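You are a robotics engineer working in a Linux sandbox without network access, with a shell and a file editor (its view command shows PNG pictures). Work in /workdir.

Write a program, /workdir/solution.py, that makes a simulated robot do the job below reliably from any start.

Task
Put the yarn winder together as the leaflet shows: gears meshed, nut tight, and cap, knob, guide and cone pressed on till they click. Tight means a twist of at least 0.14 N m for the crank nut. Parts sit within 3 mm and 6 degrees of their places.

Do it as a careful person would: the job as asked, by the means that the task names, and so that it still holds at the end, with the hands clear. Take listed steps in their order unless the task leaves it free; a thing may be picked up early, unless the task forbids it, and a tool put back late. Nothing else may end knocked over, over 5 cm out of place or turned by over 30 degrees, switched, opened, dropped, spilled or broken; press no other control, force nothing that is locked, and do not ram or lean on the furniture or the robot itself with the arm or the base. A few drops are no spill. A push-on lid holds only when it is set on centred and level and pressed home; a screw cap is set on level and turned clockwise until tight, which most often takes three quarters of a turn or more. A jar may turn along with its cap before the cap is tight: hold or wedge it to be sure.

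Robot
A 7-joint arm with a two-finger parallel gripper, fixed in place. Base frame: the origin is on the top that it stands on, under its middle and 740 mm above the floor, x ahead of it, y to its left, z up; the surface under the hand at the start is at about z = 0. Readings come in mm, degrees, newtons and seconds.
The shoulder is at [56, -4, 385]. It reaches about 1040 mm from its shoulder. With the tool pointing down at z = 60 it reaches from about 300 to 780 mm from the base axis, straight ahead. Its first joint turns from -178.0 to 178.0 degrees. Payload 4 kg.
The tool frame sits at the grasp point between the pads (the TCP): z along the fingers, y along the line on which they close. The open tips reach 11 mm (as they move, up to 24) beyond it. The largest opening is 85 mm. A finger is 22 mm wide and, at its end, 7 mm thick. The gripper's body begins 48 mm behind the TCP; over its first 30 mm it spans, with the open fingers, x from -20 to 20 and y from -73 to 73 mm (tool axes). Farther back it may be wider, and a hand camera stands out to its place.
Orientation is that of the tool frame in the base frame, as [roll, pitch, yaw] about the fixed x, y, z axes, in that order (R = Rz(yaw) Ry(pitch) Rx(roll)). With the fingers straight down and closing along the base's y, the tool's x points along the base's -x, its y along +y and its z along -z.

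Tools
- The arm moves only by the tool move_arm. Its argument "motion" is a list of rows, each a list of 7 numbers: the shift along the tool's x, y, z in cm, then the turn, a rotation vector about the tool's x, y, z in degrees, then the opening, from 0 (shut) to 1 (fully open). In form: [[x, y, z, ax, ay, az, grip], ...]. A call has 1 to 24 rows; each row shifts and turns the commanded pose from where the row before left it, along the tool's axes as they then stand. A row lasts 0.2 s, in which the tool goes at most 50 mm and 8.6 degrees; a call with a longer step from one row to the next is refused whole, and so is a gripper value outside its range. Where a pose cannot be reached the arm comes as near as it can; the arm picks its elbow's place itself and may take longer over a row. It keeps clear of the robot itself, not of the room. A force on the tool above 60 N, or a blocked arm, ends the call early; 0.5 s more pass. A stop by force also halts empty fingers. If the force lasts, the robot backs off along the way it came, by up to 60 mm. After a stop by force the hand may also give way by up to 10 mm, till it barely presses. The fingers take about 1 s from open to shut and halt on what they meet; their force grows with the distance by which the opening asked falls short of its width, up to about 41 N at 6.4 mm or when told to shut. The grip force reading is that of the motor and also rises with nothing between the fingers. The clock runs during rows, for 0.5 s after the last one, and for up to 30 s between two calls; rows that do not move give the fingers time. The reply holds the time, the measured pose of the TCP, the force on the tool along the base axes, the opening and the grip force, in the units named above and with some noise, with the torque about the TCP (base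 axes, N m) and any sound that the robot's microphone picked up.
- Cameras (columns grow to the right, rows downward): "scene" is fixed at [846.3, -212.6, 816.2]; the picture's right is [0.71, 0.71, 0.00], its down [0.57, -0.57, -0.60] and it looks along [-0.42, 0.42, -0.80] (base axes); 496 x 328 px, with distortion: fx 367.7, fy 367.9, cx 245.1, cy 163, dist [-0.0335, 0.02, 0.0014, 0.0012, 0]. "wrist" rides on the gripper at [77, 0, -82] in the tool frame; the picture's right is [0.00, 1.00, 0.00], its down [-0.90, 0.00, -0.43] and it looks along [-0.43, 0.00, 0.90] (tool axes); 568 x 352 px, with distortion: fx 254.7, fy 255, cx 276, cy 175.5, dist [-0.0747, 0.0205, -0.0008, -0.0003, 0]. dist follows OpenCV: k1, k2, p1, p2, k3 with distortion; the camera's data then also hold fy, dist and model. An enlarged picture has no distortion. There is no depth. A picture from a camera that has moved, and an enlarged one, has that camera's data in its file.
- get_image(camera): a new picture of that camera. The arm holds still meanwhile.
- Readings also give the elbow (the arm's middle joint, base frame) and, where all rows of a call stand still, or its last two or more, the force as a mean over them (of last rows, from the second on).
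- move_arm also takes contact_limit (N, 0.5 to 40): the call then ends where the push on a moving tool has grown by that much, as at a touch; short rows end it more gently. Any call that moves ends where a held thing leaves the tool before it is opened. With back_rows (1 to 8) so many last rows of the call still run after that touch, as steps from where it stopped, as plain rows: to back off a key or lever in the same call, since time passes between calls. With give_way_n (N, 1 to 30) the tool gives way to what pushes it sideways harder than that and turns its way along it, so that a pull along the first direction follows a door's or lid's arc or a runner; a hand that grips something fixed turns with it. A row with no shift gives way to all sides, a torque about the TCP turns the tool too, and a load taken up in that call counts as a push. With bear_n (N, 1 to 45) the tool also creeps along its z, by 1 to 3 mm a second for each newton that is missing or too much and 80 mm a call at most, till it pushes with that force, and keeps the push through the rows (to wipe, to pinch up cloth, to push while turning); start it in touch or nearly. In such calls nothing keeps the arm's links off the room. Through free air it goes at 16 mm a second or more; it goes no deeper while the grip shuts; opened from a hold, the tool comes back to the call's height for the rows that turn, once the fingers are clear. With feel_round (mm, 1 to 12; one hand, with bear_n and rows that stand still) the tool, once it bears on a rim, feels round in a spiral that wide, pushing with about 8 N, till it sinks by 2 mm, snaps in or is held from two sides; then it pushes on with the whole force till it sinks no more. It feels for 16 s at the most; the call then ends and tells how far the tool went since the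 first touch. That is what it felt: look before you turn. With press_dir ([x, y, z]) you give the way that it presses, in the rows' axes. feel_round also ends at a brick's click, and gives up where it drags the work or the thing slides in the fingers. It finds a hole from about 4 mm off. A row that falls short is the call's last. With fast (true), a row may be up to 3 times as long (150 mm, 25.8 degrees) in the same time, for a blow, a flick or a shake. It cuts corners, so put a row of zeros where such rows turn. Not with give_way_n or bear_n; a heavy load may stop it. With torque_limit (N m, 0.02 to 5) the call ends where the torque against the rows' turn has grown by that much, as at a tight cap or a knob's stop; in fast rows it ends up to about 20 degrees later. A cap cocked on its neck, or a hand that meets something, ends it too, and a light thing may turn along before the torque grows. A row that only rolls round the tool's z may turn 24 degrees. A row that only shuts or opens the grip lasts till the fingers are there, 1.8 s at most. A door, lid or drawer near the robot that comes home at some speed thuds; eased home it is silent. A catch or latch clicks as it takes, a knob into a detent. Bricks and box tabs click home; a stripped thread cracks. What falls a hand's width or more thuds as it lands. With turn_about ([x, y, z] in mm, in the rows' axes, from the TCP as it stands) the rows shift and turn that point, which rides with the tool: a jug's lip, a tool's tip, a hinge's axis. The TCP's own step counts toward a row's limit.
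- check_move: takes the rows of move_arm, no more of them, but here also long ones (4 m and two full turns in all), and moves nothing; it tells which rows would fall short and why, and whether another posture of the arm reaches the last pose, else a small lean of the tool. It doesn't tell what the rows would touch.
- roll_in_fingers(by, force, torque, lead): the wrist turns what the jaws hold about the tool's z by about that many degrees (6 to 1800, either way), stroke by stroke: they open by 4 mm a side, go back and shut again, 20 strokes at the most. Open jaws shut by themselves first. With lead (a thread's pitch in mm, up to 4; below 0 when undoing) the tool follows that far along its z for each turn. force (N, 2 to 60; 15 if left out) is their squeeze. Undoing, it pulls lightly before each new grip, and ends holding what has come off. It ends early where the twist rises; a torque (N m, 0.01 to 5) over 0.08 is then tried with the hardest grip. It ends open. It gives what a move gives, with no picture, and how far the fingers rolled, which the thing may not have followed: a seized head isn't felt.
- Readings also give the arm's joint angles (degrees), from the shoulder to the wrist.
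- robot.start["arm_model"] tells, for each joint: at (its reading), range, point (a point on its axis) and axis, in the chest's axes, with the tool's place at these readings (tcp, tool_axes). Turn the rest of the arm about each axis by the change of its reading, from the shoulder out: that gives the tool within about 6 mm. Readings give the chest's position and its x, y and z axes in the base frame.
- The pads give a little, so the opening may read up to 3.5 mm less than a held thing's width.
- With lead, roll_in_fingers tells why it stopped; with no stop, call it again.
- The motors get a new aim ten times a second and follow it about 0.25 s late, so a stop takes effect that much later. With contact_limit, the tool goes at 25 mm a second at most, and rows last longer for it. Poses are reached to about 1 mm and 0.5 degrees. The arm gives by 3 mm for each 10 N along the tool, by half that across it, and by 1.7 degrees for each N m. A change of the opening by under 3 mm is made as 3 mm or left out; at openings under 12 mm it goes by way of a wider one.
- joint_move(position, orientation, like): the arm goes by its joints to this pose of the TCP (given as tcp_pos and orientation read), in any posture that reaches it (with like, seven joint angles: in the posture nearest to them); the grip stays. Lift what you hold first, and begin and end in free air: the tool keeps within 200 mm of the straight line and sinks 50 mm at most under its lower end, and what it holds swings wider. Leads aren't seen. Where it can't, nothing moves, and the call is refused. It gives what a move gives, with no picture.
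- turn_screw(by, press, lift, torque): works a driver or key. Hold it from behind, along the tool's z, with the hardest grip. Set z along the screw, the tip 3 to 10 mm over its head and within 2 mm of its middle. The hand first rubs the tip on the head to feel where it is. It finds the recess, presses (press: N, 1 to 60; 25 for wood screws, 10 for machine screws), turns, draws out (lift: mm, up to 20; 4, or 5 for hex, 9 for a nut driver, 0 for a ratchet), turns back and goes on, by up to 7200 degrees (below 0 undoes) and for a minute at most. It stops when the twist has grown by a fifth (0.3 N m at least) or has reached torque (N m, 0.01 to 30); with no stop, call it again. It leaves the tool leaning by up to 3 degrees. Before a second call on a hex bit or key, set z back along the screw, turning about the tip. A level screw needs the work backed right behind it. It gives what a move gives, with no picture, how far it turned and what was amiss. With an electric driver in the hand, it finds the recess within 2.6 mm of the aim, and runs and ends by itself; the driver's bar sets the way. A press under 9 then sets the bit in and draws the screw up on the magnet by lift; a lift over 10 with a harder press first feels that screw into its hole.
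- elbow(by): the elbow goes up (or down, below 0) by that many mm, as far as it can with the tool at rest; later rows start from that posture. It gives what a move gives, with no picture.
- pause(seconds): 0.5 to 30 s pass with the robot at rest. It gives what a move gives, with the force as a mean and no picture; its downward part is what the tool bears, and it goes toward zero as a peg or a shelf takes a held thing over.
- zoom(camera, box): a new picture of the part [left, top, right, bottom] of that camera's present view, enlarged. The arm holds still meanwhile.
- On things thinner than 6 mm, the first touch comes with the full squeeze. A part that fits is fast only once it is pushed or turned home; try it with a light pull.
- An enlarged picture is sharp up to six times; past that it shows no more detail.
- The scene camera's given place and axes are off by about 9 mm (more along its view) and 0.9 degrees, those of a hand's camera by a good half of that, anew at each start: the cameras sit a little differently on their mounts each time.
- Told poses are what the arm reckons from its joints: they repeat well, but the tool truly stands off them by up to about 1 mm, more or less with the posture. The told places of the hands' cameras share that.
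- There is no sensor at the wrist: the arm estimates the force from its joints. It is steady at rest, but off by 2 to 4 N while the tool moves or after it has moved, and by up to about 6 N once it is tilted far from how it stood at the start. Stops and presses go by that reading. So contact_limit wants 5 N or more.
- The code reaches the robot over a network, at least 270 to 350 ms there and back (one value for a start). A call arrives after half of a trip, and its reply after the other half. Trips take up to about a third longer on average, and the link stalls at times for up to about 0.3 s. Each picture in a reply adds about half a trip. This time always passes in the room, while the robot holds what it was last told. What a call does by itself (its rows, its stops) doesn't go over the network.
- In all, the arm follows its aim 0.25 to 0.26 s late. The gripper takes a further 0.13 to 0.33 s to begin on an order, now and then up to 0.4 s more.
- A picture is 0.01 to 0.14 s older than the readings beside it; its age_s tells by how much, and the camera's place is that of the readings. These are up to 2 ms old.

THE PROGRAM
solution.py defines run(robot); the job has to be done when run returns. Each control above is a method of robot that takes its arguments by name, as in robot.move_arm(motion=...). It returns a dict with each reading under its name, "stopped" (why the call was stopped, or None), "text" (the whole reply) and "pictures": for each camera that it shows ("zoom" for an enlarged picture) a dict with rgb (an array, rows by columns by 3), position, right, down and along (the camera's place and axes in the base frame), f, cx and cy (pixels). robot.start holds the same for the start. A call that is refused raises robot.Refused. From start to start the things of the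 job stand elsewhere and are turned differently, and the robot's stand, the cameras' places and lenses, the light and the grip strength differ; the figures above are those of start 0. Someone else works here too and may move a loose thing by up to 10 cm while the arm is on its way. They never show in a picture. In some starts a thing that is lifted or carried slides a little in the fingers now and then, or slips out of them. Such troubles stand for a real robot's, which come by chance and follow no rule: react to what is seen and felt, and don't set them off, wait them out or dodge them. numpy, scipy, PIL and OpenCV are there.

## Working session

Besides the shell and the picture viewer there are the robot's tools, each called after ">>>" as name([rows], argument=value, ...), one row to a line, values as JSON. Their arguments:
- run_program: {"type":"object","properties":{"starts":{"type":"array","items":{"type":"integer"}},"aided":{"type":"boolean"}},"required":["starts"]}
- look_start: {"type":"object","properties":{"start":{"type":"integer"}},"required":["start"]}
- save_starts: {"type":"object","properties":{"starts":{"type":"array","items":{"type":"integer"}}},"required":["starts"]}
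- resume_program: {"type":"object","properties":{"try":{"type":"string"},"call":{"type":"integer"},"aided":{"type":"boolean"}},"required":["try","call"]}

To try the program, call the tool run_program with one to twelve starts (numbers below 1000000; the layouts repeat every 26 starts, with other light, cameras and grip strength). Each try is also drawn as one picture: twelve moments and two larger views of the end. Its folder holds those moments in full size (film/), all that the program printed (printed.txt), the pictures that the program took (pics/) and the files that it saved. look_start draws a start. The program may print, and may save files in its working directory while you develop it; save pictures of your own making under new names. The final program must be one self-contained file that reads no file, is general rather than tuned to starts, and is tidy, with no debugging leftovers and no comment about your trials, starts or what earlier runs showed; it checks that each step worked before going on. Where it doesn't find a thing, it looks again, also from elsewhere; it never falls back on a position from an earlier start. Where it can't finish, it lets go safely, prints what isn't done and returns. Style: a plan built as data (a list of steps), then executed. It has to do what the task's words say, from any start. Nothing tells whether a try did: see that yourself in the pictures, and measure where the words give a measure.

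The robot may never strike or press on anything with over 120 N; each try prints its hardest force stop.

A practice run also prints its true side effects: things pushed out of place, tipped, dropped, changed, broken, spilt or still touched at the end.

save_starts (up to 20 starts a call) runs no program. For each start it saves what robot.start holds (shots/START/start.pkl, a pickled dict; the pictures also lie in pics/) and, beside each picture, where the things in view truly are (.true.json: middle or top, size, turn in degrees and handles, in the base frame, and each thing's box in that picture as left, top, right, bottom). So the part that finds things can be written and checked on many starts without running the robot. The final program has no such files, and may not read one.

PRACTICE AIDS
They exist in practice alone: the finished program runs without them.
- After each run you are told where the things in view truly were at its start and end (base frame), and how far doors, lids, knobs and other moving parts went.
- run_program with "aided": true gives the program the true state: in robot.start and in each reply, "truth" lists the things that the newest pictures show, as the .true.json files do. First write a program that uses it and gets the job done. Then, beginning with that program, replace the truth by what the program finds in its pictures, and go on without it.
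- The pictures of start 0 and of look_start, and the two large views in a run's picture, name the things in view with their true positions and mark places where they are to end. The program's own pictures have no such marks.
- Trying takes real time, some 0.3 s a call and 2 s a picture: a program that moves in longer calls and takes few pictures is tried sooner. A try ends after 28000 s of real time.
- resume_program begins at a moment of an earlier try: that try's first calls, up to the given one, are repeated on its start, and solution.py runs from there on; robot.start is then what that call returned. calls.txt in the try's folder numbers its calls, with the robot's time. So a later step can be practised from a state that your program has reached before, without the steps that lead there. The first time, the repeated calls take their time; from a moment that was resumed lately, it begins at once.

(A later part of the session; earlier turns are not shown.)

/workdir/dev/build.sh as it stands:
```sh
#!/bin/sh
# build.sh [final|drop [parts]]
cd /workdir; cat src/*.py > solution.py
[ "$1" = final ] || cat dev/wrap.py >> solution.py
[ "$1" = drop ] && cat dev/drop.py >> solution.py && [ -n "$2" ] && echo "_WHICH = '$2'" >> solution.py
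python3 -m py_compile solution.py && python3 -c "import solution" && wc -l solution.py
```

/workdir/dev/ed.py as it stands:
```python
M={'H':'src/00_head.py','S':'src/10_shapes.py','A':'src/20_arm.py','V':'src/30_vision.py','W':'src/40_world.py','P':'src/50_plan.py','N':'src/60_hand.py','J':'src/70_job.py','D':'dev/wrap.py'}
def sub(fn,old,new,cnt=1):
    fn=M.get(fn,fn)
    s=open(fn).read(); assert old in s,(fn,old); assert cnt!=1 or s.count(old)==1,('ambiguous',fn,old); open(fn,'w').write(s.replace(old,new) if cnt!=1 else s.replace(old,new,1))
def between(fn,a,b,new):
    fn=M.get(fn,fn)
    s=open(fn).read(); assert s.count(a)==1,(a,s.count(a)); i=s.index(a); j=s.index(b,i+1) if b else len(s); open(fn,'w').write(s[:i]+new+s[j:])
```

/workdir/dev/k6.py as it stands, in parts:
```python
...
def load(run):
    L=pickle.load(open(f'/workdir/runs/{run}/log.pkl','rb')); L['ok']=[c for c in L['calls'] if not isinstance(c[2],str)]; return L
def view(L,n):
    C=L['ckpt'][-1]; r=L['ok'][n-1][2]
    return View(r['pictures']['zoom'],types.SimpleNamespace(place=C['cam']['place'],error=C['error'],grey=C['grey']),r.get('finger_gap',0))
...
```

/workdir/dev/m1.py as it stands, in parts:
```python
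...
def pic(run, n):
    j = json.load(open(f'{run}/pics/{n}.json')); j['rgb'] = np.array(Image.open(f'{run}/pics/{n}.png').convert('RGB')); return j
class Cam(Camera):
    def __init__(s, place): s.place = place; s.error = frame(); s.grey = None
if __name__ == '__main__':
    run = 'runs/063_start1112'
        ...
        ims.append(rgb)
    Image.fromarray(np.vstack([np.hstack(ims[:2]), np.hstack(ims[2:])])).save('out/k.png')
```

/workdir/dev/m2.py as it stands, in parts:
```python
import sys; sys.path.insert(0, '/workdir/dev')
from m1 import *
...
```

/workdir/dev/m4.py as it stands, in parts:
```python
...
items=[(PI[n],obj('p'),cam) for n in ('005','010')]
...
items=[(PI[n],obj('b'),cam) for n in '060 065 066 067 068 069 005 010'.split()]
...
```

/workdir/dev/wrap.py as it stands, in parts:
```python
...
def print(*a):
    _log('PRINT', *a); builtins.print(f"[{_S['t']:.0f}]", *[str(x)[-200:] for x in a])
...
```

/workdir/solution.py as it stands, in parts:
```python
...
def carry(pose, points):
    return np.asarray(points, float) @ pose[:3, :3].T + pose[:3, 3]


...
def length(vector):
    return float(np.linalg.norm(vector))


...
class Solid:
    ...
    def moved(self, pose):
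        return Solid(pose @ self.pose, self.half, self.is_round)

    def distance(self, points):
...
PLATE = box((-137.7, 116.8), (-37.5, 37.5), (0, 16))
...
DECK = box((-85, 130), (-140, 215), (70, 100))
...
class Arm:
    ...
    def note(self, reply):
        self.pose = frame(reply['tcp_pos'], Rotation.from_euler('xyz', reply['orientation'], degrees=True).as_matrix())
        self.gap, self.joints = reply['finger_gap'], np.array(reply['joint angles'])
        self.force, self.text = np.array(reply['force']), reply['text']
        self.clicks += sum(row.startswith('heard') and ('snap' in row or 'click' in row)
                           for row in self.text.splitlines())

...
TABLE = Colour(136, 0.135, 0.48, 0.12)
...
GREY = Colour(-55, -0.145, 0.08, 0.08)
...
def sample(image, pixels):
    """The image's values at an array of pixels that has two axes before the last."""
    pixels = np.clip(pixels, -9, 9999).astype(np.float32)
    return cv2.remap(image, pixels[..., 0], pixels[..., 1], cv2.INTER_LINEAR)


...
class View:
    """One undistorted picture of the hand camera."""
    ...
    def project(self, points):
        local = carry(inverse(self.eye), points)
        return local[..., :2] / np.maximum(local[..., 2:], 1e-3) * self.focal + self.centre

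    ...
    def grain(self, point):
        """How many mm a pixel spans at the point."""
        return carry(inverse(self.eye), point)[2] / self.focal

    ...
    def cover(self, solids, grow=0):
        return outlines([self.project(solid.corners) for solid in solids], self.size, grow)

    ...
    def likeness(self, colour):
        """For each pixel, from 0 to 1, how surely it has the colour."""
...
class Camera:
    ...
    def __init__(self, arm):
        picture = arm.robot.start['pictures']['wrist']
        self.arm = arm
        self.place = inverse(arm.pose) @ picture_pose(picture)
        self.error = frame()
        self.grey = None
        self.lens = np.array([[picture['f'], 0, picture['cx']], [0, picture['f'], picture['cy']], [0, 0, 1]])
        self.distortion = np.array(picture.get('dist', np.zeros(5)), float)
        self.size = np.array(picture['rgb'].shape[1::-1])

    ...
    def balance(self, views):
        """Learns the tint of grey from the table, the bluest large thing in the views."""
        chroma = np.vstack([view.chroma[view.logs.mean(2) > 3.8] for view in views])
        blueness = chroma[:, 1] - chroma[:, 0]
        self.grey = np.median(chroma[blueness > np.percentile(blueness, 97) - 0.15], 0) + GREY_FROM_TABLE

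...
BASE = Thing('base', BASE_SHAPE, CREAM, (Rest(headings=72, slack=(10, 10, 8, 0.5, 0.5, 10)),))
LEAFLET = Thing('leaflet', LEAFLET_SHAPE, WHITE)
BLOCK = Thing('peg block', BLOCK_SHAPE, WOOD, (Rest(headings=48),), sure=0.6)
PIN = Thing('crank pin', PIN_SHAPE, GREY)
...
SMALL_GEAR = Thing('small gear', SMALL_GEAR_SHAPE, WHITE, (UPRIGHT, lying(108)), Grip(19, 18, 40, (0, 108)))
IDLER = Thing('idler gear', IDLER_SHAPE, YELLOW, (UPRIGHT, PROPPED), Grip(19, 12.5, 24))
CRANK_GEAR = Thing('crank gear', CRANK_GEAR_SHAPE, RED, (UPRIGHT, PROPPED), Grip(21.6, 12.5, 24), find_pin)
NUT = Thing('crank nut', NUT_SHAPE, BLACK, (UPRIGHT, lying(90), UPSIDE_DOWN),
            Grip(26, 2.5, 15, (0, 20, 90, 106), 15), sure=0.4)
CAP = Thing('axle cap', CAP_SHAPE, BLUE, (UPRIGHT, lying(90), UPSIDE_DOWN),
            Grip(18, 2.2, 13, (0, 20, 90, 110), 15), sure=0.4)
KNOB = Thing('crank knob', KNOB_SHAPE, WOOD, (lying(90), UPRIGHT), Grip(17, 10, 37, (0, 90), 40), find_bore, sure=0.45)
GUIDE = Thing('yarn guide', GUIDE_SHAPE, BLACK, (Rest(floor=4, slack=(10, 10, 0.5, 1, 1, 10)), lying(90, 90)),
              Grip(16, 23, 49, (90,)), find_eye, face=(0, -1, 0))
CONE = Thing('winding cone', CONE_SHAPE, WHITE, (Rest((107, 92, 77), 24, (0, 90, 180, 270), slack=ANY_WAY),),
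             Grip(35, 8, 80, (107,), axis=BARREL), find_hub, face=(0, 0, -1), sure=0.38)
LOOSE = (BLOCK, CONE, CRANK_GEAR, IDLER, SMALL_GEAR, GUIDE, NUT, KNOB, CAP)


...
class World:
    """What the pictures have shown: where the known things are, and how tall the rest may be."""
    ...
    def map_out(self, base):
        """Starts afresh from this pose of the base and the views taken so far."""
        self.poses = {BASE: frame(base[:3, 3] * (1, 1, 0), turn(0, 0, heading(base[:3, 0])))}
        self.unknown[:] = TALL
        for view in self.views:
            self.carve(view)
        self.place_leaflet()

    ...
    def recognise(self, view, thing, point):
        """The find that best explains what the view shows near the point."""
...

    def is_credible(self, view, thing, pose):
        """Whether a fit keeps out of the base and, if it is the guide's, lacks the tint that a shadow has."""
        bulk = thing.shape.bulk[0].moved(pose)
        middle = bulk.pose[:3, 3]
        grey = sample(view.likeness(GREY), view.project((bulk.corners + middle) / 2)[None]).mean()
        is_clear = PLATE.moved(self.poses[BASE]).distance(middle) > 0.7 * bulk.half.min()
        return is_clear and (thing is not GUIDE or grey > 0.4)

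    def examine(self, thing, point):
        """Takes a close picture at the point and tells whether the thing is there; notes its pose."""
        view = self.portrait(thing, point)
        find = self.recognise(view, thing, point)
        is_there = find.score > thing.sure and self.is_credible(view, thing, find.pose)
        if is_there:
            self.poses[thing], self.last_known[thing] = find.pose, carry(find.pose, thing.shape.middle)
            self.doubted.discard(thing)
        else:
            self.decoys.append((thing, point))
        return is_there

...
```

```bash
cd /workdir && cat > dev/m3.py <<'EOF'
import sys, pickle, glob, types, re
sys.path.insert(0, '/workdir')
from solution import *
from multiprocessing import Pool
BY = {t.name: t for t in (*LOOSE, BASE, LEAFLET)}
def ring(view, thing, pose, known):
    solids = [s.moved(pose) for s in thing.shape.solids]
    g = math.ceil(2.5 / view.grain(pose[:3, 3]))
    r = view.cover(solids, 3 * g) & ~view.cover([*solids, *view.hand, *known], g)
    return (view.likeness(TABLE)[r].mean() if r.any() else 1), r.sum() / max(1, (view.cover(solids, 3 * g) & ~view.cover(solids, g)).sum())
def one(path):
    try: L = pickle.load(open(path, 'rb'))
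    except Exception as e: return []
    if len(L.get('ckpt', [])) < 4 or L['ckpt'][0]['call'] != 0: return []
    calls = [c for c in L['calls'] if not isinstance(c[2], str)]
    log = open(path.replace('log.pkl', 'log.txt')).read()
    recs = {int(m[1]) for m in re.finditer(r'#(\d+)\] recognise', log)}
    out = []
    for n, name, pose, score, error in L['fits']:
        thing = BY.get(name)
        if n not in recs or thing is None or thing is BASE or pose is None or score < thing.sure: continue
        i = max(k for k, C in enumerate(L['ckpt']) if C['call'] <= n)
        C, N = L['ckpt'][i], L['ckpt'][max(i, 3)]
        r = calls[n - 1][2]
        if 'zoom' not in r.get('pictures', {}): continue
        cam = types.SimpleNamespace(place=N['cam']['place'], error=error, grey=N['grey'])
        v = View(r['pictures']['zoom'], cam, r.get('finger_gap', 0))
        poses = dict(C['poses']); 
        if thing is GUIDE and 'peg block' in N['poses']: poses['peg block'] = N['poses']['peg block']
        known = [DECK] + [s.moved(p) for k, p in poses.items() if k != name for s in BY[k].shape.solids]
        t = [t for t in r.get('truth', None) or [] if t['name'] == name]
        err = length(carry(pose, thing.shape.middle) - t[0]['centre']) if t else (-1 if not r.get('truth') else 999)
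        out.append((path[5:-8], n, name, score, *ring(v, thing, pose, known), err, C['title']))
    return out
if __name__ == '__main__':
    paths = sorted(p for p in glob.glob('runs/*/log.pkl') if int(p[5:8]) >= 32)
    with Pool(4) as P: res = sum(P.map(one, paths, 1), [])
    pickle.dump(res, open('/tmp/ring.pkl', 'wb'))
    print(len(paths), len(res))
EOF
nproc; time OMP_NUM_THREADS=1 python3 dev/m3.py && python3 - <<'EOF'
import pickle, numpy as np
R = pickle.load(open('/tmp/ring.pkl','rb'))
for name in sorted({r[2] for r in R}):
    good = [r for r in R if r[2]==name and r[6] < 25]
    v = np.array([r[4] for r in good])
    print(name, len(good), np.percentile(v,[0,0.5,1,2,5,50]).round(2))
print('low true')
for r in sorted((r for r in R if r[6]<25), key=lambda r:r[4])[:45]: print(r[0],r[1],r[2],*[round(float(x),2) for x in r[3:7]],r[7])
print('false')
for r in R:
    if r[6]>=25: print(r[0],r[1],r[2],*[round(float(x),2) for x in r[3:7]],r[7])
EOF
```

```text
2
103 1891
axle cap 169 [0.62 0.9  0.97 0.97 1.   1.  ]
crank gear 261 [0.74 0.79 0.9  0.92 1.   1.  ]
crank knob 202 [0.57 0.66 0.98 1.   1.   1.  ]
crank nut 228 [0.26 0.88 0.94 1.   1.   1.  ]
idler gear 335 [0.9  0.97 0.98 0.98 1.   1.  ]
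peg block 180 [0.59 0.72 0.76 0.79 0.87 0.99]
small gear 230 [0.51 0.56 0.59 0.66 0.84 1.  ]
winding cone 221 [0.44 0.5  0.53 0.62 0.72 1.  ]
yarn guide 48 [0.85 0.86 0.87 0.9  0.95 1.  ]
low true
034_start184 38 crank nut 0.46 0.26 0.67 2.1 find the parts
037_start207 40 winding cone 0.64 0.44 1.0 3.88 find the parts
044_start259 64 winding cone 0.64 0.5 1.0 2.47 find the parts
049_start272 78 small gear 0.5 0.51 0.75 0.55 put on the small gear
034_start181 41 winding cone 0.62 0.52 1.0 3.17 find the parts
049_start298 83 small gear 0.45 0.56 0.81 3.26 put on the small gear
034_start184 39 crank knob 0.84 0.57 1.0 1.05 find the parts
049_start272 81 small gear 0.5 0.58 0.97 1.48 put on the small gear
033_start172 29 peg block 0.82 0.59 0.44 13.89 find the parts
035_start189 48 winding cone 0.76 0.59 1.0 2.87 find the parts
049_start298 87 small gear 0.49 0.6 0.95 2.74 put on the small gear
037_start215 51 winding cone 0.71 0.61 1.0 2.95 find the parts
061_start579 31 winding cone 0.6 0.62 0.94 3.42 find the parts
044_start243 37 axle cap 0.86 0.62 0.96 1.47 find the parts
044_start241 31 winding cone 0.61 0.63 0.92 2.96 find the parts
060_start579 31 winding cone 0.59 0.63 0.94 3.33 find the parts
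047_start1047 30 winding cone 0.6 0.63 0.95 4.06 find the parts
039_start236 38 crank knob 0.94 0.65 1.0 2.07 find the parts
035_start190 102 small gear 0.61 0.66 1.0 0.94 put on the small gear
050_start324 95 small gear 0.53 0.66 0.89 2.0 put on the small gear
033_start174 32 winding cone 0.64 0.69 0.74 2.72 find the parts
051_start390 32 winding cone 0.39 0.71 0.5 3.53 find the parts
037_start209 330 winding cone 0.43 0.72 0.73 7.36 press on the cone
037_start216 30 winding cone 0.48 0.74 0.73 12.77 find the parts
051_start404 153 crank gear 0.53 0.74 1.0 3.8 mesh the crank gear
061_start587 31 winding cone 0.49 0.74 0.86 7.07 find the parts
033_start164 30 peg block 0.97 0.74 1.0 3.66 find the parts
051_start378 164 crank gear 0.6 0.75 1.0 2.16 mesh the crank gear
035_start190 30 peg block 0.97 0.77 1.0 1.52 find the parts
033_start164 31 winding cone 0.56 0.77 0.74 3.48 find the parts
035_start190 31 winding cone 0.55 0.77 0.74 3.64 find the parts
049_start312 33 small gear 0.46 0.78 1.0 1.44 find the parts
054_start312 33 small gear 0.47 0.79 1.0 1.53 find the parts
034_start184 33 winding cone 0.62 0.79 0.55 3.75 find the parts
033_start174 31 peg block 0.86 0.79 1.0 4.16 find the parts
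039_start236 33 winding cone 0.6 0.79 0.51 3.17 find the parts
052_start494 77 small gear 0.46 0.79 0.82 1.12 find the parts
034_start180 120 winding cone 0.61 0.79 0.74 2.2 find the parts
044_start259 31 peg block 0.9 0.79 1.0 1.6 find the parts
050_start324 92 small gear 0.6 0.81 0.75 1.44 put on the small gear
053_start520 34 small gear 0.38 0.83 0.93 0.94 find the parts
037_start207 38 peg block 0.92 0.83 1.0 2.47 find the parts
052_start520 33 small gear 0.4 0.84 0.93 1.33 find the parts
050_start364 32 small gear 0.44 0.84 0.9 2.41 find the parts
035_start189 47 peg block 0.86 0.84 1.0 1.61 find the parts
false
034_start181 438 yarn guide 0.32 0.69 0.39 140.91 press in the guide
034_start181 455 yarn guide 0.39 0.99 0.18 550.23 press in the guide
034_start181 467 yarn guide 0.34 1.0 0.12 358.41 press in the guide
034_start181 470 yarn guide 0.33 0.44 0.09 111.89 press in the guide
034_start181 477 yarn guide 0.32 1.0 0.39 342.38 press in the guide
034_start181 483 yarn guide 0.43 1.0 0.13 91.57 press in the guide
034_start181 504 yarn guide 0.36 0.46 0.51 182.76 press in the guide
034_start181 507 yarn guide 0.3 0.34 0.19 119.81 press in the guide
034_start184 54 peg block 0.68 0.19 1.0 999.0 find the parts
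035_start188 42 crank knob 0.56 0.36 1.0 336.15 find the parts
035_start192 180 crank nut 0.43 1.0 0.46 1168.83 put on the nut
037_start214 43 crank knob 0.57 0.91 0.52 341.33 find the parts
037_start221 37 crank nut 0.42 0.65 1.0 397.88 find the parts
044_start247 36 crank nut 0.44 0.63 1.0 397.62 find the parts
047_start1047 37 crank knob 0.58 0.53 1.0 182.21 find the parts
060_start570 200 crank nut 0.51 1.0 0.4 250.39 put on the nut
061_start570 201 crank nut 0.51 1.0 0.4 240.16 put on the nut
real	0m33.808s
user	0m36.840s
sys	0m22.957s
```

```bash
cd /workdir && python3 - <<'EOF'
import pickle, numpy as np, sys, cv2, types
R = pickle.load(open('/tmp/ring.pkl','rb'))
for name in sorted({r[2] for r in R}):
    good = [r for r in R if r[2]==name and r[6] < 25]
    s = np.array([r[3] for r in good]); v = np.array([r[4] for r in good])
    print(name, 'score', np.percentile(s,[0,1,2,5,10,50]).round(2), 'prod', np.percentile(s*np.minimum(1,v+0.25),[0,1,2,5,10]).round(2))
print([ (r[0],r[1],round(r[3],2),round(r[4],2)) for r in sorted((r for r in R if r[2]=='crank knob' and r[6]<25), key=lambda r:r[3])[:10]])
sys.path.insert(0,'/workdir')
from solution import *
BY = {t.name: t for t in LOOSE}
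ims=[]
for run,n in (('034_start184',54),('035_start188',42),('037_start214',43),('047_start1047',37),('037_start221',37),('044_start247',36),('034_start184',38),('034_start184',39),('049_start272',78)):
    L=pickle.load(open(f'runs/{run}/log.pkl','rb')); calls=[c for c in L['calls'] if not isinstance(c[2],str)]
    p=calls[n-1][2]['pictures']['zoom']; N=L['ckpt'][3]
    _,name,pose,score,error=[f for f in L['fits'] if f[0]==n][0]
    v=View(p,types.SimpleNamespace(place=N['cam']['place'],error=error,grey=N['grey']),0)
    im=np.array(p['rgb']).copy(); m=np.uint8(v.cover([s.moved(pose) for s in BY[name].shape.solids]))
    cv2.drawContours(im,cv2.findContours(m,cv2.RETR_LIST,cv2.CHAIN_APPROX_NONE)[0],-1,(0,255,0),1)
    cv2.putText(im,f'{run} {name} {score:.2f}',(5,20),0,0.7,(255,255,0),2)
    ims.append(cv2.resize(im,(400,248)))
cv2.imwrite('out/k.png',np.vstack([np.hstack(ims[i:i+3]) for i in (0,3,6)])[...,::-1])
EOF
```

```text
axle cap score [0.44 0.55 0.55 0.61 0.66 0.78] prod [0.44 0.55 0.55 0.61 0.66]
crank gear score [0.33 0.45 0.47 0.47 0.49 0.55] prod [0.33 0.45 0.47 0.47 0.49]
crank knob score [0.54 0.65 0.66 0.72 0.76 0.89] prod [0.54 0.65 0.66 0.72 0.74]
crank nut score [0.43 0.45 0.46 0.53 0.56 0.65] prod [0.24 0.44 0.46 0.53 0.56]
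idler gear score [0.31 0.33 0.41 0.46 0.49 0.55] prod [0.31 0.33 0.41 0.46 0.49]
peg block score [0.71 0.78 0.79 0.81 0.82 0.87] prod [0.69 0.77 0.79 0.81 0.82]
small gear score [0.37 0.41 0.43 0.45 0.47 0.56] prod [0.36 0.38 0.41 0.44 0.47]
winding cone score [0.39 0.42 0.45 0.49 0.53 0.61] prod [0.37 0.42 0.44 0.48 0.52]
yarn guide score [0.33 0.33 0.34 0.36 0.38 0.47] prod [0.33 0.33 0.34 0.36 0.38]
[('037_start229', 225, np.float64(0.54), np.float32(1.0)), ('044_start258', 51, np.float64(0.58), np.float32(1.0)), ('050_start324', 35, np.float64(0.65), np.float32(1.0)), ('047_start1047', 210, np.float64(0.65), np.float32(1.0)), ('044_start256', 44, np.float64(0.66), np.float32(1.0)), ('050_start343', 37, np.float64(0.67), np.float32(1.0)), ('044_start257', 38, np.float64(0.68), np.float32(1.0)), ('065_start1112', 62, np.float64(0.7), np.float32(1.0)), ('033_start172', 31, np.float64(0.7), np.float32(1.0)), ('044_start240', 36, np.float64(0.72), np.float32(1.0))]
```

View /workdir/out/k.png

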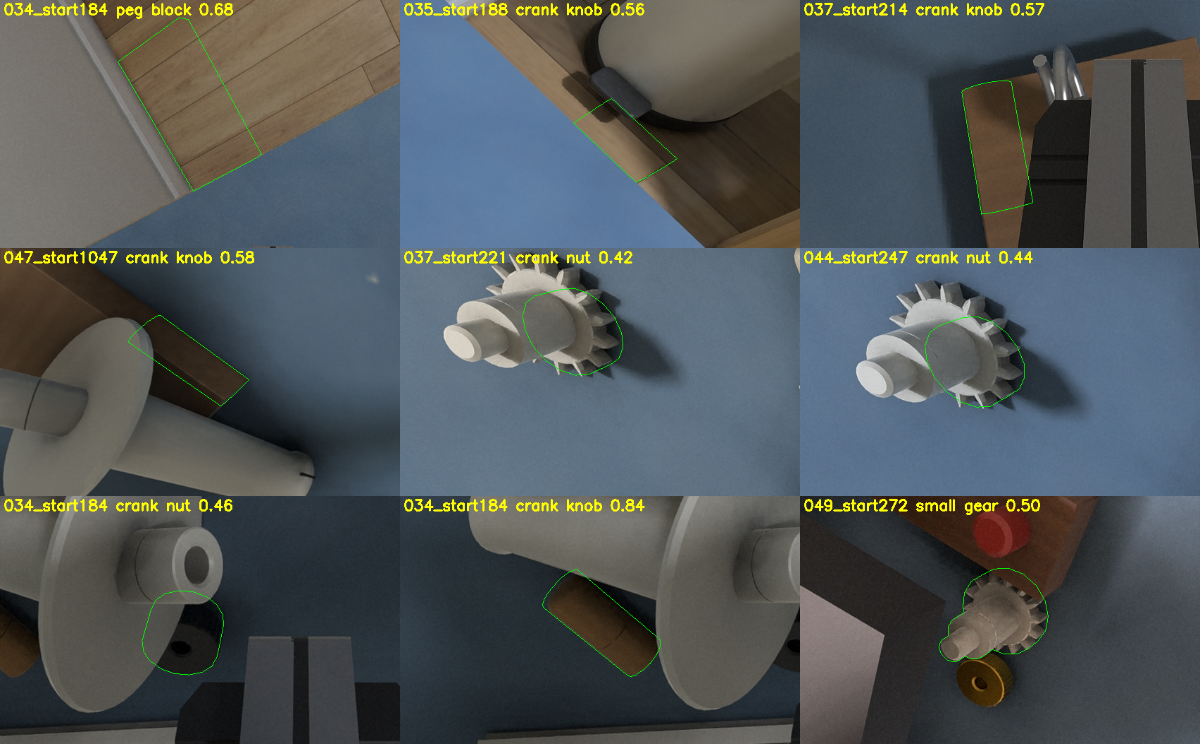

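```bash
cd /workdir && python3 - <<'EOF'
import sys
sys.path.insert(0,'dev')
from ed import *
sub('W', '''    def is_credible(self, view, thing, pose):
        """Whether a fit keeps out of the base and, if it is the guide's, lacks the tint that a shadow has."""
        bulk = thing.shape.bulk[0].moved(pose)
        middle = bulk.pose[:3, 3]
        grey = sample(view.likeness(GREY), view.project((bulk.corners + middle) / 2)[None]).mean()
        is_clear = PLATE.moved(self.poses[BASE]).distance(middle) > 0.7 * bulk.half.min()
        return is_clear and (thing is not GUIDE or grey > 0.4)
''', '''    def table_about(self, view, thing, pose):
        """The share of bare table in a band about the thing's outline, leaving out known things of other colours."""
        own, width = [solid.moved(pose) for solid in thing.shape.solids], math.ceil(2.5 / view.grain(pose[:3, 3]))
        unlike = self.solids(*(other for other in LOOSE if other.colour is thing.colour))
        band = view.cover(own, 3 * width) & ~view.cover([*own, *unlike, *view.hand, DECK], width)
        return view.likeness(TABLE)[band].mean() if band.any() else 1.0

    def is_credible(self, view, thing, find):
        """Whether a find is neither a piece of something larger, nor inside the base, nor a shadow like the guide."""
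        bulk = thing.shape.bulk[0].moved(find.pose)
        middle = bulk.pose[:3, 3]
        stands_out = find.score * (self.table_about(view, thing, find.pose) + 0.2) > thing.sure
        is_clear = PLATE.moved(self.poses[BASE]).distance(middle) > 0.7 * bulk.half.min()
        grey = sample(view.likeness(GREY), view.project((bulk.corners + middle) / 2)[None]).mean()
        return stands_out and is_clear and (thing is not GUIDE or grey > 0.4)
''')
sub('W', "self.is_credible(view, thing, find.pose)", "self.is_credible(view, thing, find)")
EOF
dev/build.sh final; awk 'length > 120' solution.py | wc -l
python3 - <<'EOF'
import re
s=open('/workdir/dev/m3.py').read()
s=s.replace("""        known = [DECK] + [s.moved(p) for k, p in poses.items() if k != name for s in BY[k].shape.solids]
""","""        if i == 2: poses = {k: p for k, p in N['poses'].items() if BY[k] not in LOOSE or LOOSE.index(BY[k]) < LOOSE.index(thing)}
        w = types.SimpleNamespace(solids=lambda *wo: [s.moved(p) for k, p in poses.items() if BY[k] not in wo for s in BY[k].shape.solids])
        share = World.table_about(w, v, thing, pose)
""").replace("*ring(v, thing, pose, known)","share, score * (share + 0.2) / thing.sure")
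open('/workdir/dev/m4.py','w').write(s)
EOF
OMP_NUM_THREADS=1 python3 dev/m4.py && python3 - <<'EOF'
import pickle, numpy as np
R = pickle.load(open('/tmp/ring.pkl','rb'))
print('low true')
for r in sorted((r for r in R if r[6]<25), key=lambda r:r[5])[:14]: print(r[0],r[1],r[2],*[round(float(x),2) for x in r[3:7]],r[7])
print('false')
for r in R:
    if r[6]>=25 and 'guide' not in r[2]: print(r[0],r[1],r[2],*[round(float(x),2) for x in r[3:7]],r[7])
EOF
```

```text
2126 solution.py
0
103 1891
low true
051_start390 32 winding cone 0.39 0.71 0.93 3.53 find the parts
037_start209 330 winding cone 0.43 0.72 1.03 7.36 press on the cone
033_start172 29 peg block 0.82 0.59 1.08 13.89 find the parts
053_start520 56 small gear 0.49 0.47 1.1 0.64 put on the small gear
049_start298 83 small gear 0.45 0.56 1.14 3.26 put on the small gear
060_start579 170 crank nut 0.44 0.88 1.18 3.25 put on the nut
049_start272 78 small gear 0.5 0.51 1.19 0.55 put on the small gear
034_start184 186 idler gear 0.31 1.0 1.22 13.3 mesh the idler gear
034_start184 146 idler gear 0.31 1.0 1.25 12.5 mesh the idler gear
034_start181 414 yarn guide 0.33 0.94 1.25 5.05 press in the guide
034_start180 334 crank nut 0.43 1.0 1.28 0.86 put on the nut
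034_start184 162 idler gear 0.32 1.0 1.29 12.55 mesh the idler gear
053_start520 34 small gear 0.38 0.83 1.3 0.94 find the parts
044_start259 34 crank gear 0.33 1.0 1.3 0.61 find the parts
false
034_start184 54 peg block 0.68 0.19 0.44 999.0 find the parts
035_start188 42 crank knob 0.56 0.36 0.69 336.15 find the parts
035_start192 180 crank nut 0.43 1.0 1.3 1168.83 put on the nut
037_start214 43 crank knob 0.57 1.0 1.53 341.33 find the parts
037_start221 37 crank nut 0.42 1.0 1.26 397.88 find the parts
044_start247 36 crank nut 0.44 1.0 1.31 397.62 find the parts
047_start1047 37 crank knob 0.58 0.85 1.36 182.21 find the parts
060_start570 200 crank nut 0.51 1.0 1.53 250.39 put on the nut
061_start570 201 crank nut 0.51 1.0 1.52 240.16 put on the nut
```

```bash
cd /workdir && python3 - <<'EOF'
import sys
sys.path.insert(0,'dev')
from ed import *
sub('W', '''        """Whether a find is neither a piece of something larger, nor inside the base, nor a shadow like the guide."""
''', '''        """Whether a find stands out from its surroundings, keeps out of other things, and is no shadow."""
''')
sub('W', '''        is_clear = PLATE.moved(self.poses[BASE]).distance(middle) > 0.7 * bulk.half.min()
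''', '''        others = [PLATE.moved(self.poses[BASE]), *self.solids(thing, *self.fixed, *self.doubted)]
        is_clear = min(solid.distance(middle) for solid in others) > 0.7 * bulk.half.min()
''')
EOF
dev/build.sh final; awk 'length > 120' solution.py | wc -l
python3 - <<'EOF'
s=open('/workdir/dev/m4.py').read()
s=s.replace("""        share = World""","""        bulk = thing.shape.bulk[0].moved(pose)
        others = [PLATE.moved(N['poses']['base']), *w.solids(thing, *[BY[k] for k in C['fixed']], *([BY[k] for k in C['doubted']] if i > 2 else []))]
        clear = min(s.distance(bulk.pose[:3, 3]) for s in others) / bulk.half.min()
        share = World""").replace("share, score * (share + 0.2) / thing.sure","clear, score * (share + 0.2) / thing.sure")
open('/workdir/dev/m5.py','w').write(s)
EOF
OMP_NUM_THREADS=1 python3 dev/m5.py && python3 - <<'EOF'
import pickle, numpy as np
R = pickle.load(open('/tmp/ring.pkl','rb'))
print('low true')
for r in sorted((r for r in R if r[6]<25), key=lambda r:r[4])[:16]: print(r[0],r[1],r[2],*[round(float(x),2) for x in r[3:7]],r[7])
print('false')
for r in R:
    if r[6]>=25 and 'guide' not in r[2]: print(r[0],r[1],r[2],*[round(float(x),2) for x in r[3:7]],r[7])
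EOF
```

```text
2127 solution.py
0
103 1891
low true
037_start221 77 small gear 0.65 -0.94 2.59 0.87 put on the small gear
044_start247 82 small gear 0.62 -0.87 2.49 1.13 put on the small gear
061_start579 154 crank nut 0.51 0.15 1.54 0.77 put on the nut
061_start579 150 crank nut 0.63 0.24 1.89 1.4 put on the nut
034_start183 96 idler gear 0.58 0.83 2.33 1.21 mesh the idler gear
060_start576 182 crank nut 0.69 0.99 2.06 0.82 put on the nut
060_start576 185 crank nut 0.55 1.0 1.66 0.54 put on the nut
035_start189 157 crank nut 0.65 1.01 1.94 0.98 put on the nut
035_start189 160 crank nut 0.72 1.01 2.15 0.7 put on the nut
034_start183 100 idler gear 0.55 1.01 2.21 0.9 mesh the idler gear
061_start587 183 crank nut 0.65 1.01 1.96 1.61 put on the nut
061_start587 187 crank nut 0.72 1.02 2.16 1.66 put on the nut
037_start222 32 winding cone 0.67 1.18 2.13 1.18 find the parts
051_start378 31 winding cone 0.67 1.19 2.12 0.76 find the parts
033_start170 33 winding cone 0.68 1.19 2.14 1.15 find the parts
049_start300 32 winding cone 0.67 1.2 2.11 1.54 find the parts
false
034_start184 54 peg block 0.68 44.89 0.44 999.0 find the parts
035_start188 42 crank knob 0.56 34.14 0.69 336.15 find the parts
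035_start192 180 crank nut 0.43 1.46 1.3 1168.83 put on the nut
037_start214 43 crank knob 0.57 -0.79 1.53 341.33 find the parts
037_start221 37 crank nut 0.42 -0.34 1.26 397.88 find the parts
044_start247 36 crank nut 0.44 -0.34 1.31 397.62 find the parts
047_start1047 37 crank knob 0.58 -0.55 1.36 182.21 find the parts
060_start570 200 crank nut 0.51 2.0 1.53 250.39 put on the nut
061_start570 201 crank nut 0.51 1.71 1.52 240.16 put on the nut
```

```bash
cd /workdir && grep -n "#1[3-5][0-9]\]" runs/061_start579/log.txt | grep -v "move_\|joint" | cut -c1-210; python3 - <<'EOF'
import pickle,numpy as np
L=pickle.load(open('/workdir/runs/061_start579/log.pkl','rb'))
C=[c for c in L['ckpt'] if 'put on the nut' in c['title']][0]
print({k:p[:3,3].round() for k,p in C['poses'].items()}, C['doubted'], C['fixed'])
EOF
```

```text
146:[ 246.5 #130] SEEN crank gear -0.1 [390.0, -27.0, 31.0]
147:[ 246.5 #130] ===== put on the nut cpu 33
148:[ 246.5 #130] inspect crank nut
149:[ 246.5 #130] look for crank nut [390.  142.4   7.5] 230.0
152:[ 251.8 #133] recognise crank nut [390.  142.4   7.5] s=0.66 sup=36 at [390.6 142.9   7.5] tilt 0.4 err [-0.4 -0.1 -0.5] ttilt 0
153:[ 251.8 #134] TAKE crank nut cost 13 width 26 tilts 0 0 to [390.6 -27.5  48.7] hold [ 0.   0.  26.4]
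156:[ 258.3 #137] measure crank nut s=0.67 sup=37 at [390.9 142.9   7.5] tilt 0.5 err [-0.1 -0.1 -0.5] ttilt 0 moved [0.34, 0.05, -0.02] [-0.4 -0.7 -0. ]
163:[ 269.1 #143] DROP crank nut [ 36.4 -37.5  71.4]
167:[ 273.6 #146] PRINT put on the nut: the crank nut slipped out of the fingers
168:[ 273.6 #146] inspect crank nut
169:[ 273.6 #146] look for crank nut [385.9  21.2   0. ] 340
172:[ 280.9 #150] recognise crank nut [362.6  65.4   7.5] s=0.63 sup=36 at [362.2  65.4   7.5] tilt 180.0 err [ 1.2 -0.6 -0.5] ttilt 180
173:[ 280.9 #150] look for crank nut [362.2  65.4   7.5] 230.0
177:[ 291.1 #154] recognise crank nut [362.2  65.4   7.5] s=0.51 sup=28 at [361.5  65.6   7.5] tilt 179.7 err [ 0.5 -0.4 -0.5] ttilt 180
178:[ 291.1 #155] TAKE crank nut cost 172 width 26 tilts 18 56 to [528.8 236.5  16.6] hold [ -2.4  -2.4 -12.8]
181:[ 304.4 #158] measure crank nut s=0.66 sup=45 at [361.8  65.6   7.5] tilt 179.5 err [ 0.8 -0.4 -0.5] ttilt 180 moved [0.32, -0.07, -0.02] [-0.1 -0.3  0. ]
{'base': array([438.,  21.,   0.]), 'leaflet': array([568., -86.,   0.]), 'winding cone': array([ 293., -204.,   68.]), 'crank nut': array([390., 142.,  -0.]), 'crank knob': array([ 487., -124.,    8.]), 'axle cap': array([354.,  73.,  -0.]), 'peg block': array([ 274., -230.,   -0.]), 'yarn guide': array([ 223., -237.,    4.]), 'small gear': array([470.,  53.,  18.]), 'idler gear': array([438.,  21.,  18.]), 'crank gear': array([391., -27.,  18.])} [] ['base', 'idler gear', 'crank gear', 'leaflet', 'small gear']
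```

```bash
cd /workdir && python3 - <<'EOF'
import sys
sys.path.insert(0,'dev')
from ed import *
sub('W', '''keeps out of other things, and is no shadow."""
''', '''keeps out of larger things, and is no shadow."""
''')
sub('W', '''        others = [PLATE.moved(self.poses[BASE]), *self.solids(thing, *self.fixed, *self.doubted)]
        is_clear = min(solid.distance(middle) for solid in others) > 0.7 * bulk.half.min()
''', '''        larger = [PLATE.moved(self.poses[BASE]), *self.solids(*LOOSE[LOOSE.index(thing):], *self.fixed, *self.doubted)]
        is_clear = min(solid.distance(middle) for solid in larger) > 0.7 * bulk.half.min()
''')
sub('W', '''LOOSE = (BLOCK, CONE, CRANK_GEAR, IDLER, SMALL_GEAR, GUIDE, NUT, KNOB, CAP)
''', '''LOOSE = (BLOCK, CONE, CRANK_GEAR, IDLER, SMALL_GEAR, GUIDE, NUT, KNOB, CAP)  # from large to small
''')
EOF
dev/build.sh final; awk 'length > 120' solution.py | wc -l
cat > dev/m6.py <<'EOF'
import sys; sys.path.insert(0, '/workdir/dev')
from m1 import *
run = 'runs/063_start1112'
L = pickle.load(open('runs/065_start1112/log.pkl', 'rb')); C = L['ckpt'][3]
cam = Cam(C['cam']['place']); V = lambda n: View(pic(run, f'{n:03d}_zoom'), cam, 0)
views = [V(n) for n in (4, 6, 9)]; cam.balance(views); cam.error = C['error']
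w = World(cam); w.views = views + [V(n) for n in (16, 24, 32)]; w.map_out(C['poses']['base'])
for n, p in ((52, (84., 344.5, 8.5)), (270, (65.7, 345.7, 8.4)), (323, (436, 121, 8.5))):
    v = V(n); f = w.recognise(v, KNOB, np.array(p)); print(n, f.score, w.table_about(v, KNOB, f.pose), w.is_credible(v, KNOB, f))
EOF
python3 dev/m6.py; grep -n "def is_credible" -A12 solution.py
```

```text
2127 solution.py
0
52 0.49330442470212676 0.0 False
270 0.559833210757284 0.24405313 False
323 0.7991047908644479 1.0 True
1144:    def is_credible(self, view, thing, find):
1145-        """Whether a find stands out from its surroundings, keeps out of larger things, and is no shadow."""
1146-        bulk = thing.shape.bulk[0].moved(find.pose)
1147-        middle = bulk.pose[:3, 3]
1148-        stands_out = find.score * (self.table_about(view, thing, find.pose) + 0.2) > thing.sure
1149-        larger = [PLATE.moved(self.poses[BASE]), *self.solids(*LOOSE[LOOSE.index(thing):], *self.fixed, *self.doubted)]
1150-        is_clear = min(solid.distance(middle) for solid in larger) > 0.7 * bulk.half.min()
1151-        grey = sample(view.likeness(GREY), view.project((bulk.corners + middle) / 2)[None]).mean()
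1152-        return stands_out and is_clear and (thing is not GUIDE or grey > 0.4)
1153-
1154-    def examine(self, thing, point):
1155-        """Takes a close picture at the point and tells whether the thing is there; notes its pose."""
1156-        view = self.portrait(thing, point)
```

```bash
cd /workdir && cp solution.py /tmp/final_v7.py && rm -rf /tmp/src_v7 && cp -r src /tmp/src_v7 && cat dev/drop.py && dev/build.sh drop 'guide knob cap small'
```

```text
# ---- dev: let each part go once above the base
_old_hover = Hand.hover
_DROPPED = set()
def _hover(self, target, height):
    part = self.load.part
    rng = np.random.default_rng([int(abs(v) * 10) for v in _S['start']['tcp_pos']] + [int(self.camera.lens[0, 0] * 100), len(part.name), len(_DROPPED)])
    if target[2, 3] > 15 and target[2, 2] > 0.99 and part not in _DROPPED and any(w in part.name for w in _WHICH.split()):
        _DROPPED.add(part)
        room = self.world.room(); cloud = np.vstack([*hand_clouds(45), carry(inverse(self.load.hold), part.shape.cloud)])
        for k in range(300):
            spot = carry(self.world.poses[BASE], (rng.uniform(-135, 115), rng.uniform(-38, 38), 0))
            pose = frame((*spot[:2], target[2, 3] + height + 8 + k / 5), target[:3, :3]) @ self.load.hold
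            if length(spot[:2] - target[:2, 3]) > 25 and room.clears(pose[None], cloud, 16, 14)[0] and np.isfinite(strain(pose[None])[0]): break
        self.travel(pose)
        _log('DROP', part.name, carry(inverse(self.world.poses[BASE]), self.load_pose[:3, 3]))
        self.arm.jaws(self.load.width + 30); self.arm.jaws(0)
        self.check_way(False)
    _old_hover(self, target, height)
Hand.hover = _hover
_LIMIT, _STEP_LIMIT = 3000, 800
_WHICH = 'gear nut cap knob guide cone'
2258 solution.py
```

>>> run_program(starts=[590,593,597,601,606,611], aided=true)

```text
start 590: the program ran to its end; ended at 1124 s after 447 calls; force stops 0; side effects: none; picture: runs/066_start590/film.png
truly, at the start (base frame, mm): small gear middle [228.0, 308.0, 27.0], turned 111.0 degrees; idler gear middle [464.0, 187.0, 12.0], turned 64.0 degrees; crank gear middle [353.0, 162.0, 13.0], turned 107.0 degrees; crank nut middle [681.0, 144.0, 8.0], turned -178.0 degrees; axle cap middle [589.0, 142.0, 8.0], turned -176.0 degrees; crank knob middle [514.0, 61.0, 9.0], turned -99.0 degrees; yarn guide middle [811.0, 359.0, 69.0], turned 10.0 degrees; winding cone middle [653.0, 270.0, 41.0], turned 54.0 degrees; leaflet middle [594.0, 537.0, 133.0], turned 0.0 degrees; flower painting middle [15.0, 405.0, 60.0], turned 0.0 degrees; ledge peg middle [69.0, 285.0, 25.0], turned 0.0 degrees; slotted block middle [15.0, 405.0, 10.0], turned 0.0 degrees; peg stand middle [45.0, 285.0, 13.0], turned 0.0 degrees; ledge peg middle [21.0, 285.0, 25.0], turned 0.0 degrees
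truly, at the end (base frame, mm): small gear middle [480.0, 295.0, 45.0], turned 102.0 degrees; idler gear middle [526.0, 294.0, 30.0], turned 104.0 degrees; crank gear middle [593.0, 295.0, 31.0], turned -30.0 degrees; crank nut middle [593.0, 295.0, 50.0], turned -163.0 degrees; axle cap middle [526.0, 295.0, 51.0], turned -122.0 degrees; crank knob middle [617.0, 281.0, 48.0], turned 108.0 degrees; yarn guide middle [405.0, 295.0, 82.0], turned 1.0 degrees; winding cone middle [485.0, 294.0, 114.0], turned 167.0 degrees; leaflet middle [594.0, 537.0, 133.0], turned 0.0 degrees; peg block middle [762.0, 350.0, 17.0], turned 10.0 degrees
[200] put on the small gear: the small gear slipped out of the fingers
[618] press on the cap: the axle cap slipped out of the fingers
[764] press on the knob: the crank knob slipped out of the fingers
[926] press in the guide: the yarn guide slid down until the fingers caught its rod
END 1124

start 593: the program ran to its end; ended at 1332 s after 567 calls; force stops 0; side effects: none; picture: runs/066_start593/film.png
truly, at the start (base frame, mm): small gear middle [584.0, 177.0, 27.0], turned 17.0 degrees; idler gear middle [607.0, 321.0, 12.0], turned 60.0 degrees; crank gear middle [415.0, 248.0, 13.0], turned 20.0 degrees; crank nut middle [468.0, -103.0, 8.0], turned 118.0 degrees; axle cap middle [500.0, -66.0, 8.0], turned -51.0 degrees; crank knob middle [320.0, 110.0, 9.0], turned -92.0 degrees; yarn guide middle [210.0, -232.0, 69.0], turned -101.0 degrees; winding cone middle [497.0, 119.0, 37.0], turned 40.0 degrees; leaflet middle [629.0, -139.0, 133.0], turned -135.0 degrees; peg block middle [219.0, -184.0, 17.0], turned -101.0 degrees
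truly, at the end (base frame, mm): small gear middle [470.0, 53.0, 45.0], turned 176.0 degrees; idler gear middle [438.0, 21.0, 30.0], turned 1.0 degrees; crank gear middle [390.0, -27.0, 31.0], turned -178.0 degrees; crank nut middle [390.0, -27.0, 50.0], turned 134.0 degrees; axle cap middle [438.0, 21.0, 51.0], turned -47.0 degrees; crank knob middle [362.0, -28.0, 48.0], turned 147.0 degrees; yarn guide middle [524.0, 106.0, 82.0], turned -136.0 degrees; winding cone middle [475.0, 52.0, 114.0], turned 173.0 degrees; leaflet middle [629.0, -139.0, 133.0], turned -135.0 degrees; peg block middle [219.0, -185.0, 17.0], turned -100.0 degrees
[174] put on the small gear: the small gear slipped out of the fingers
[340] mesh the crank gear: the crank gear slipped out of the fingers
[675] press on the cap: the axle cap slipped out of the fingers
[841] press on the knob: the crank knob slipped out of the fingers
[938] press on the knob: the crank knob slipped out of the fingers
[1121] press in the guide: the yarn guide slid down until the fingers caught its rod
[1260] press on the cone: the winding cone slipped out of the fingers
END 1332

start 597: the program ran to its end; ended at 795 s after 389 calls; force stops 0; side effects: none; picture: runs/066_start597/film.png
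truly, at the start (base frame, mm): small gear middle [407.0, 403.0, 27.0], turned 77.0 degrees; idler gear middle [130.0, 341.0, 12.0], turned 146.0 degrees; crank gear middle [288.0, 177.0, 13.0], turned -78.0 degrees; crank nut middle [471.0, 152.0, 8.0], turned -177.0 degrees; axle cap middle [419.0, 204.0, 8.0], turned -174.0 degrees; crank knob middle [739.0, 499.0, 9.0], turned 158.0 degrees; yarn guide middle [766.0, 273.0, 69.0], turned -21.0 degrees; winding cone middle [693.0, 246.0, 44.0], turned 144.0 degrees
truly, at the end (base frame, mm): small gear middle [339.0, 280.0, 43.0], turned 79.0 degrees; idler gear middle [130.0, 341.0, 12.0], turned 146.0 degrees; crank gear middle [288.0, 177.0, 13.0], turned -78.0 degrees; crank nut middle [471.0, 152.0, 8.0], turned -177.0 degrees; axle cap middle [419.0, 204.0, 8.0], turned -174.0 degrees; crank knob middle [739.0, 499.0, 9.0], turned 158.0 degrees; winding cone middle [693.0, 246.0, 44.0], turned 144.0 degrees; peg block middle [720.0, 291.0, 17.0], turned -21.0 degrees; leaflet middle [401.0, 556.0, 133.0], turned -2.0 degrees
[157] put on the small gear: the small gear slipped out of the fingers
[296] put on the small gear: the small gear is nowhere to be seen
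[422] put on the small gear: the small gear is nowhere to be seen
[540] put on the small gear: the small gear is nowhere to be seen
[662] put on the small gear: the small gear is nowhere to be seen
[785] put on the small gear: the small gear is nowhere to be seen
[785] Not done: put on the small gear, mesh the idler gear, mesh the crank gear, put on the nut, tighten the nut, press on the cap, press on the knob, press in the guide, press on the cone
END 794

start 601: the program ran to its end; ended at 1183 s after 510 calls; force stops 0; side effects: none; picture: runs/066_start601/film.png
truly, at the start (base frame, mm): small gear middle [300.0, 251.0, 27.0], turned -61.0 degrees; idler gear middle [440.0, 403.0, 12.0], turned -48.0 degrees; crank gear middle [191.0, 329.0, 13.0], turned 50.0 degrees; crank nut middle [516.0, 411.0, 8.0], turned -163.0 degrees; axle cap middle [607.0, 399.0, 8.0], turned -10.0 degrees; crank knob middle [832.0, 262.0, 9.0], turned 136.0 degrees; yarn guide middle [808.0, 353.0, 69.0], turned -6.0 degrees; winding cone middle [618.0, 223.0, 30.0], turned -43.0 degrees; leaflet middle [470.0, 574.0, 133.0], turned 0.0 degrees; peg block middle [759.0, 358.0, 17.0], turned -6.0 degrees
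truly, at the end (base frame, mm): small gear middle [430.0, 295.0, 45.0], turned 127.0 degrees; idler gear middle [475.0, 295.0, 30.0], turned -4.0 degrees; crank gear middle [543.0, 295.0, 31.0], turned -59.0 degrees; crank nut middle [543.0, 295.0, 50.0], turned -178.0 degrees; axle cap middle [476.0, 295.0, 51.0], turned -48.0 degrees; crank knob middle [558.0, 271.0, 48.0], turned 130.0 degrees; yarn guide middle [190.0, 136.0, 9.0], turned 114.0 degrees; winding cone middle [619.0, 223.0, 30.0], turned -43.0 degrees; brass nut middle [25.0, 200.0, 8.0], turned 180.0 degrees; ledge peg middle [19.0, 285.0, 25.0], turned 0.0 degrees; brass nut middle [-35.0, 200.0, 8.0], turned 180.0 degrees; peg stand middle [-5.0, 285.0, 13.0], turned 0.0 degrees; ledge peg middle [-29.0, 285.0, 25.0], turned 0.0 degrees; canvas clamp middle [-116.0, 250.0, 11.0], turned 90.0 degrees
[105] put on the small gear: the small gear slipped out of the fingers
[186] put on the small gear: the small gear slipped out of the fingers
[670] press on the cap: the axle cap slipped out of the fingers
[860] press on the knob: the crank knob slipped out of the fingers
[990] press in the guide: the yarn guide slid down until the fingers caught its rod
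[1027] press in the guide: the yarn guide is not where it was seen
[1078] press in the guide: the yarn guide slipped out of the fingers
[1123] press in the guide: the yarn guide slipped out of the fingers
[1166] press in the guide: the fingers did not close on the yarn guide
[1182] v/modules/imgproc/src/smooth.dispatch.cpp:293: error: (-215:Assertion failed) ksize.width > 0 && ksize.width % 2 == 1 && ksize.height > 0 && ksize.height % 2 == 1 in function 'createGaussianKernels'


END 1182

start 606: the program ran to its end; ended at 691 s after 344 calls; force stops 0; side effects: none; picture: runs/066_start606/film.png
truly, at the start (base frame, mm): small gear middle [50.0, 366.0, 27.0], turned 60.0 degrees; idler gear middle [323.0, 391.0, 12.0], turned -165.0 degrees; crank gear middle [341.0, 180.0, 13.0], turned -115.0 degrees; crank nut middle [630.0, 189.0, 8.0], turned -4.0 degrees; axle cap middle [461.0, 199.0, 8.0], turned 122.0 degrees; crank knob middle [797.0, 136.0, 9.0], turned 87.0 degrees; yarn guide middle [711.0, 326.0, 69.0], turned -18.0 degrees; winding cone middle [509.0, 307.0, 40.0], turned -55.0 degrees; leaflet middle [347.0, 557.0, 133.0], turned 3.0 degrees
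truly, at the end (base frame, mm): small gear middle [303.0, 319.0, 43.0], turned 0.0 degrees; idler gear middle [323.0, 391.0, 12.0], turned -165.0 degrees; crank gear middle [341.0, 180.0, 13.0], turned -115.0 degrees; crank nut middle [630.0, 189.0, 8.0], turned -4.0 degrees; axle cap middle [461.0, 199.0, 8.0], turned 122.0 degrees; crank knob middle [797.0, 136.0, 9.0], turned 87.0 degrees; yarn guide middle [711.0, 326.0, 69.0], turned -18.0 degrees; winding cone middle [531.0, 57.0, 30.0], turned -152.0 degrees; peg block middle [663.0, 341.0, 17.0], turned -18.0 degrees; leaflet middle [347.0, 557.0, 133.0], turned 3.0 degrees
[191] put on the small gear: the small gear slipped out of the fingers
[301] put on the small gear: the small gear is nowhere to be seen
[399] put on the small gear: the small gear is nowhere to be seen
[494] put on the small gear: the small gear is nowhere to be seen
[590] put on the small gear: the small gear is nowhere to be seen
[685] put on the small gear: the small gear is nowhere to be seen
[685] Not done: put on the small gear, mesh the idler gear, mesh the crank gear, put on the nut, tighten the nut, press on the cap, press on the knob, press in the guide, press on the cone
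END 690

start 611: the program ran to its end; ended at 1157 s after 460 calls; force stops 0; side effects: none; picture: runs/066_start611/film.png
truly, at the start (base frame, mm): small gear middle [349.0, -122.0, 27.0], turned 26.0 degrees; idler gear middle [300.0, -29.0, 12.0], turned -2.0 degrees; crank gear middle [415.0, 56.0, 13.0], turned 169.0 degrees; crank nut middle [650.0, -392.0, 8.0], turned 176.0 degrees; axle cap middle [619.0, -311.0, 8.0], turned 65.0 degrees; crank knob middle [691.0, -160.0, 9.0], turned -114.0 degrees; yarn guide middle [810.0, -348.0, 69.0], turned -47.0 degrees; winding cone middle [473.0, -124.0, 37.0], turned -165.0 degrees
truly, at the end (base frame, mm): small gear middle [513.0, -95.0, 45.0], turned 83.0 degrees; idler gear middle [545.0, -128.0, 30.0], turned 76.0 degrees; crank gear middle [593.0, -175.0, 31.0], turned -86.0 degrees; crank nut middle [593.0, -176.0, 50.0], turned 161.0 degrees; axle cap middle [545.0, -128.0, 51.0], turned 103.0 degrees; crank knob middle [595.0, -203.0, 48.0], turned 113.0 degrees; yarn guide middle [460.0, -42.0, 82.0], turned -44.0 degrees; winding cone middle [516.0, -98.0, 114.0], turned 135.0 degrees; leaflet middle [738.0, 73.0, 133.0], turned -45.0 degrees; peg block middle [776.0, -312.0, 17.0], turned -47.0 degrees
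[182] put on the small gear: the small gear slipped out of the fingers
[628] press on the cap: the axle cap slipped out of the fingers
[793] press on the knob: the crank knob slipped out of the fingers
[951] press in the guide: the yarn guide slid down until the fingers caught its rod
END 1157
```

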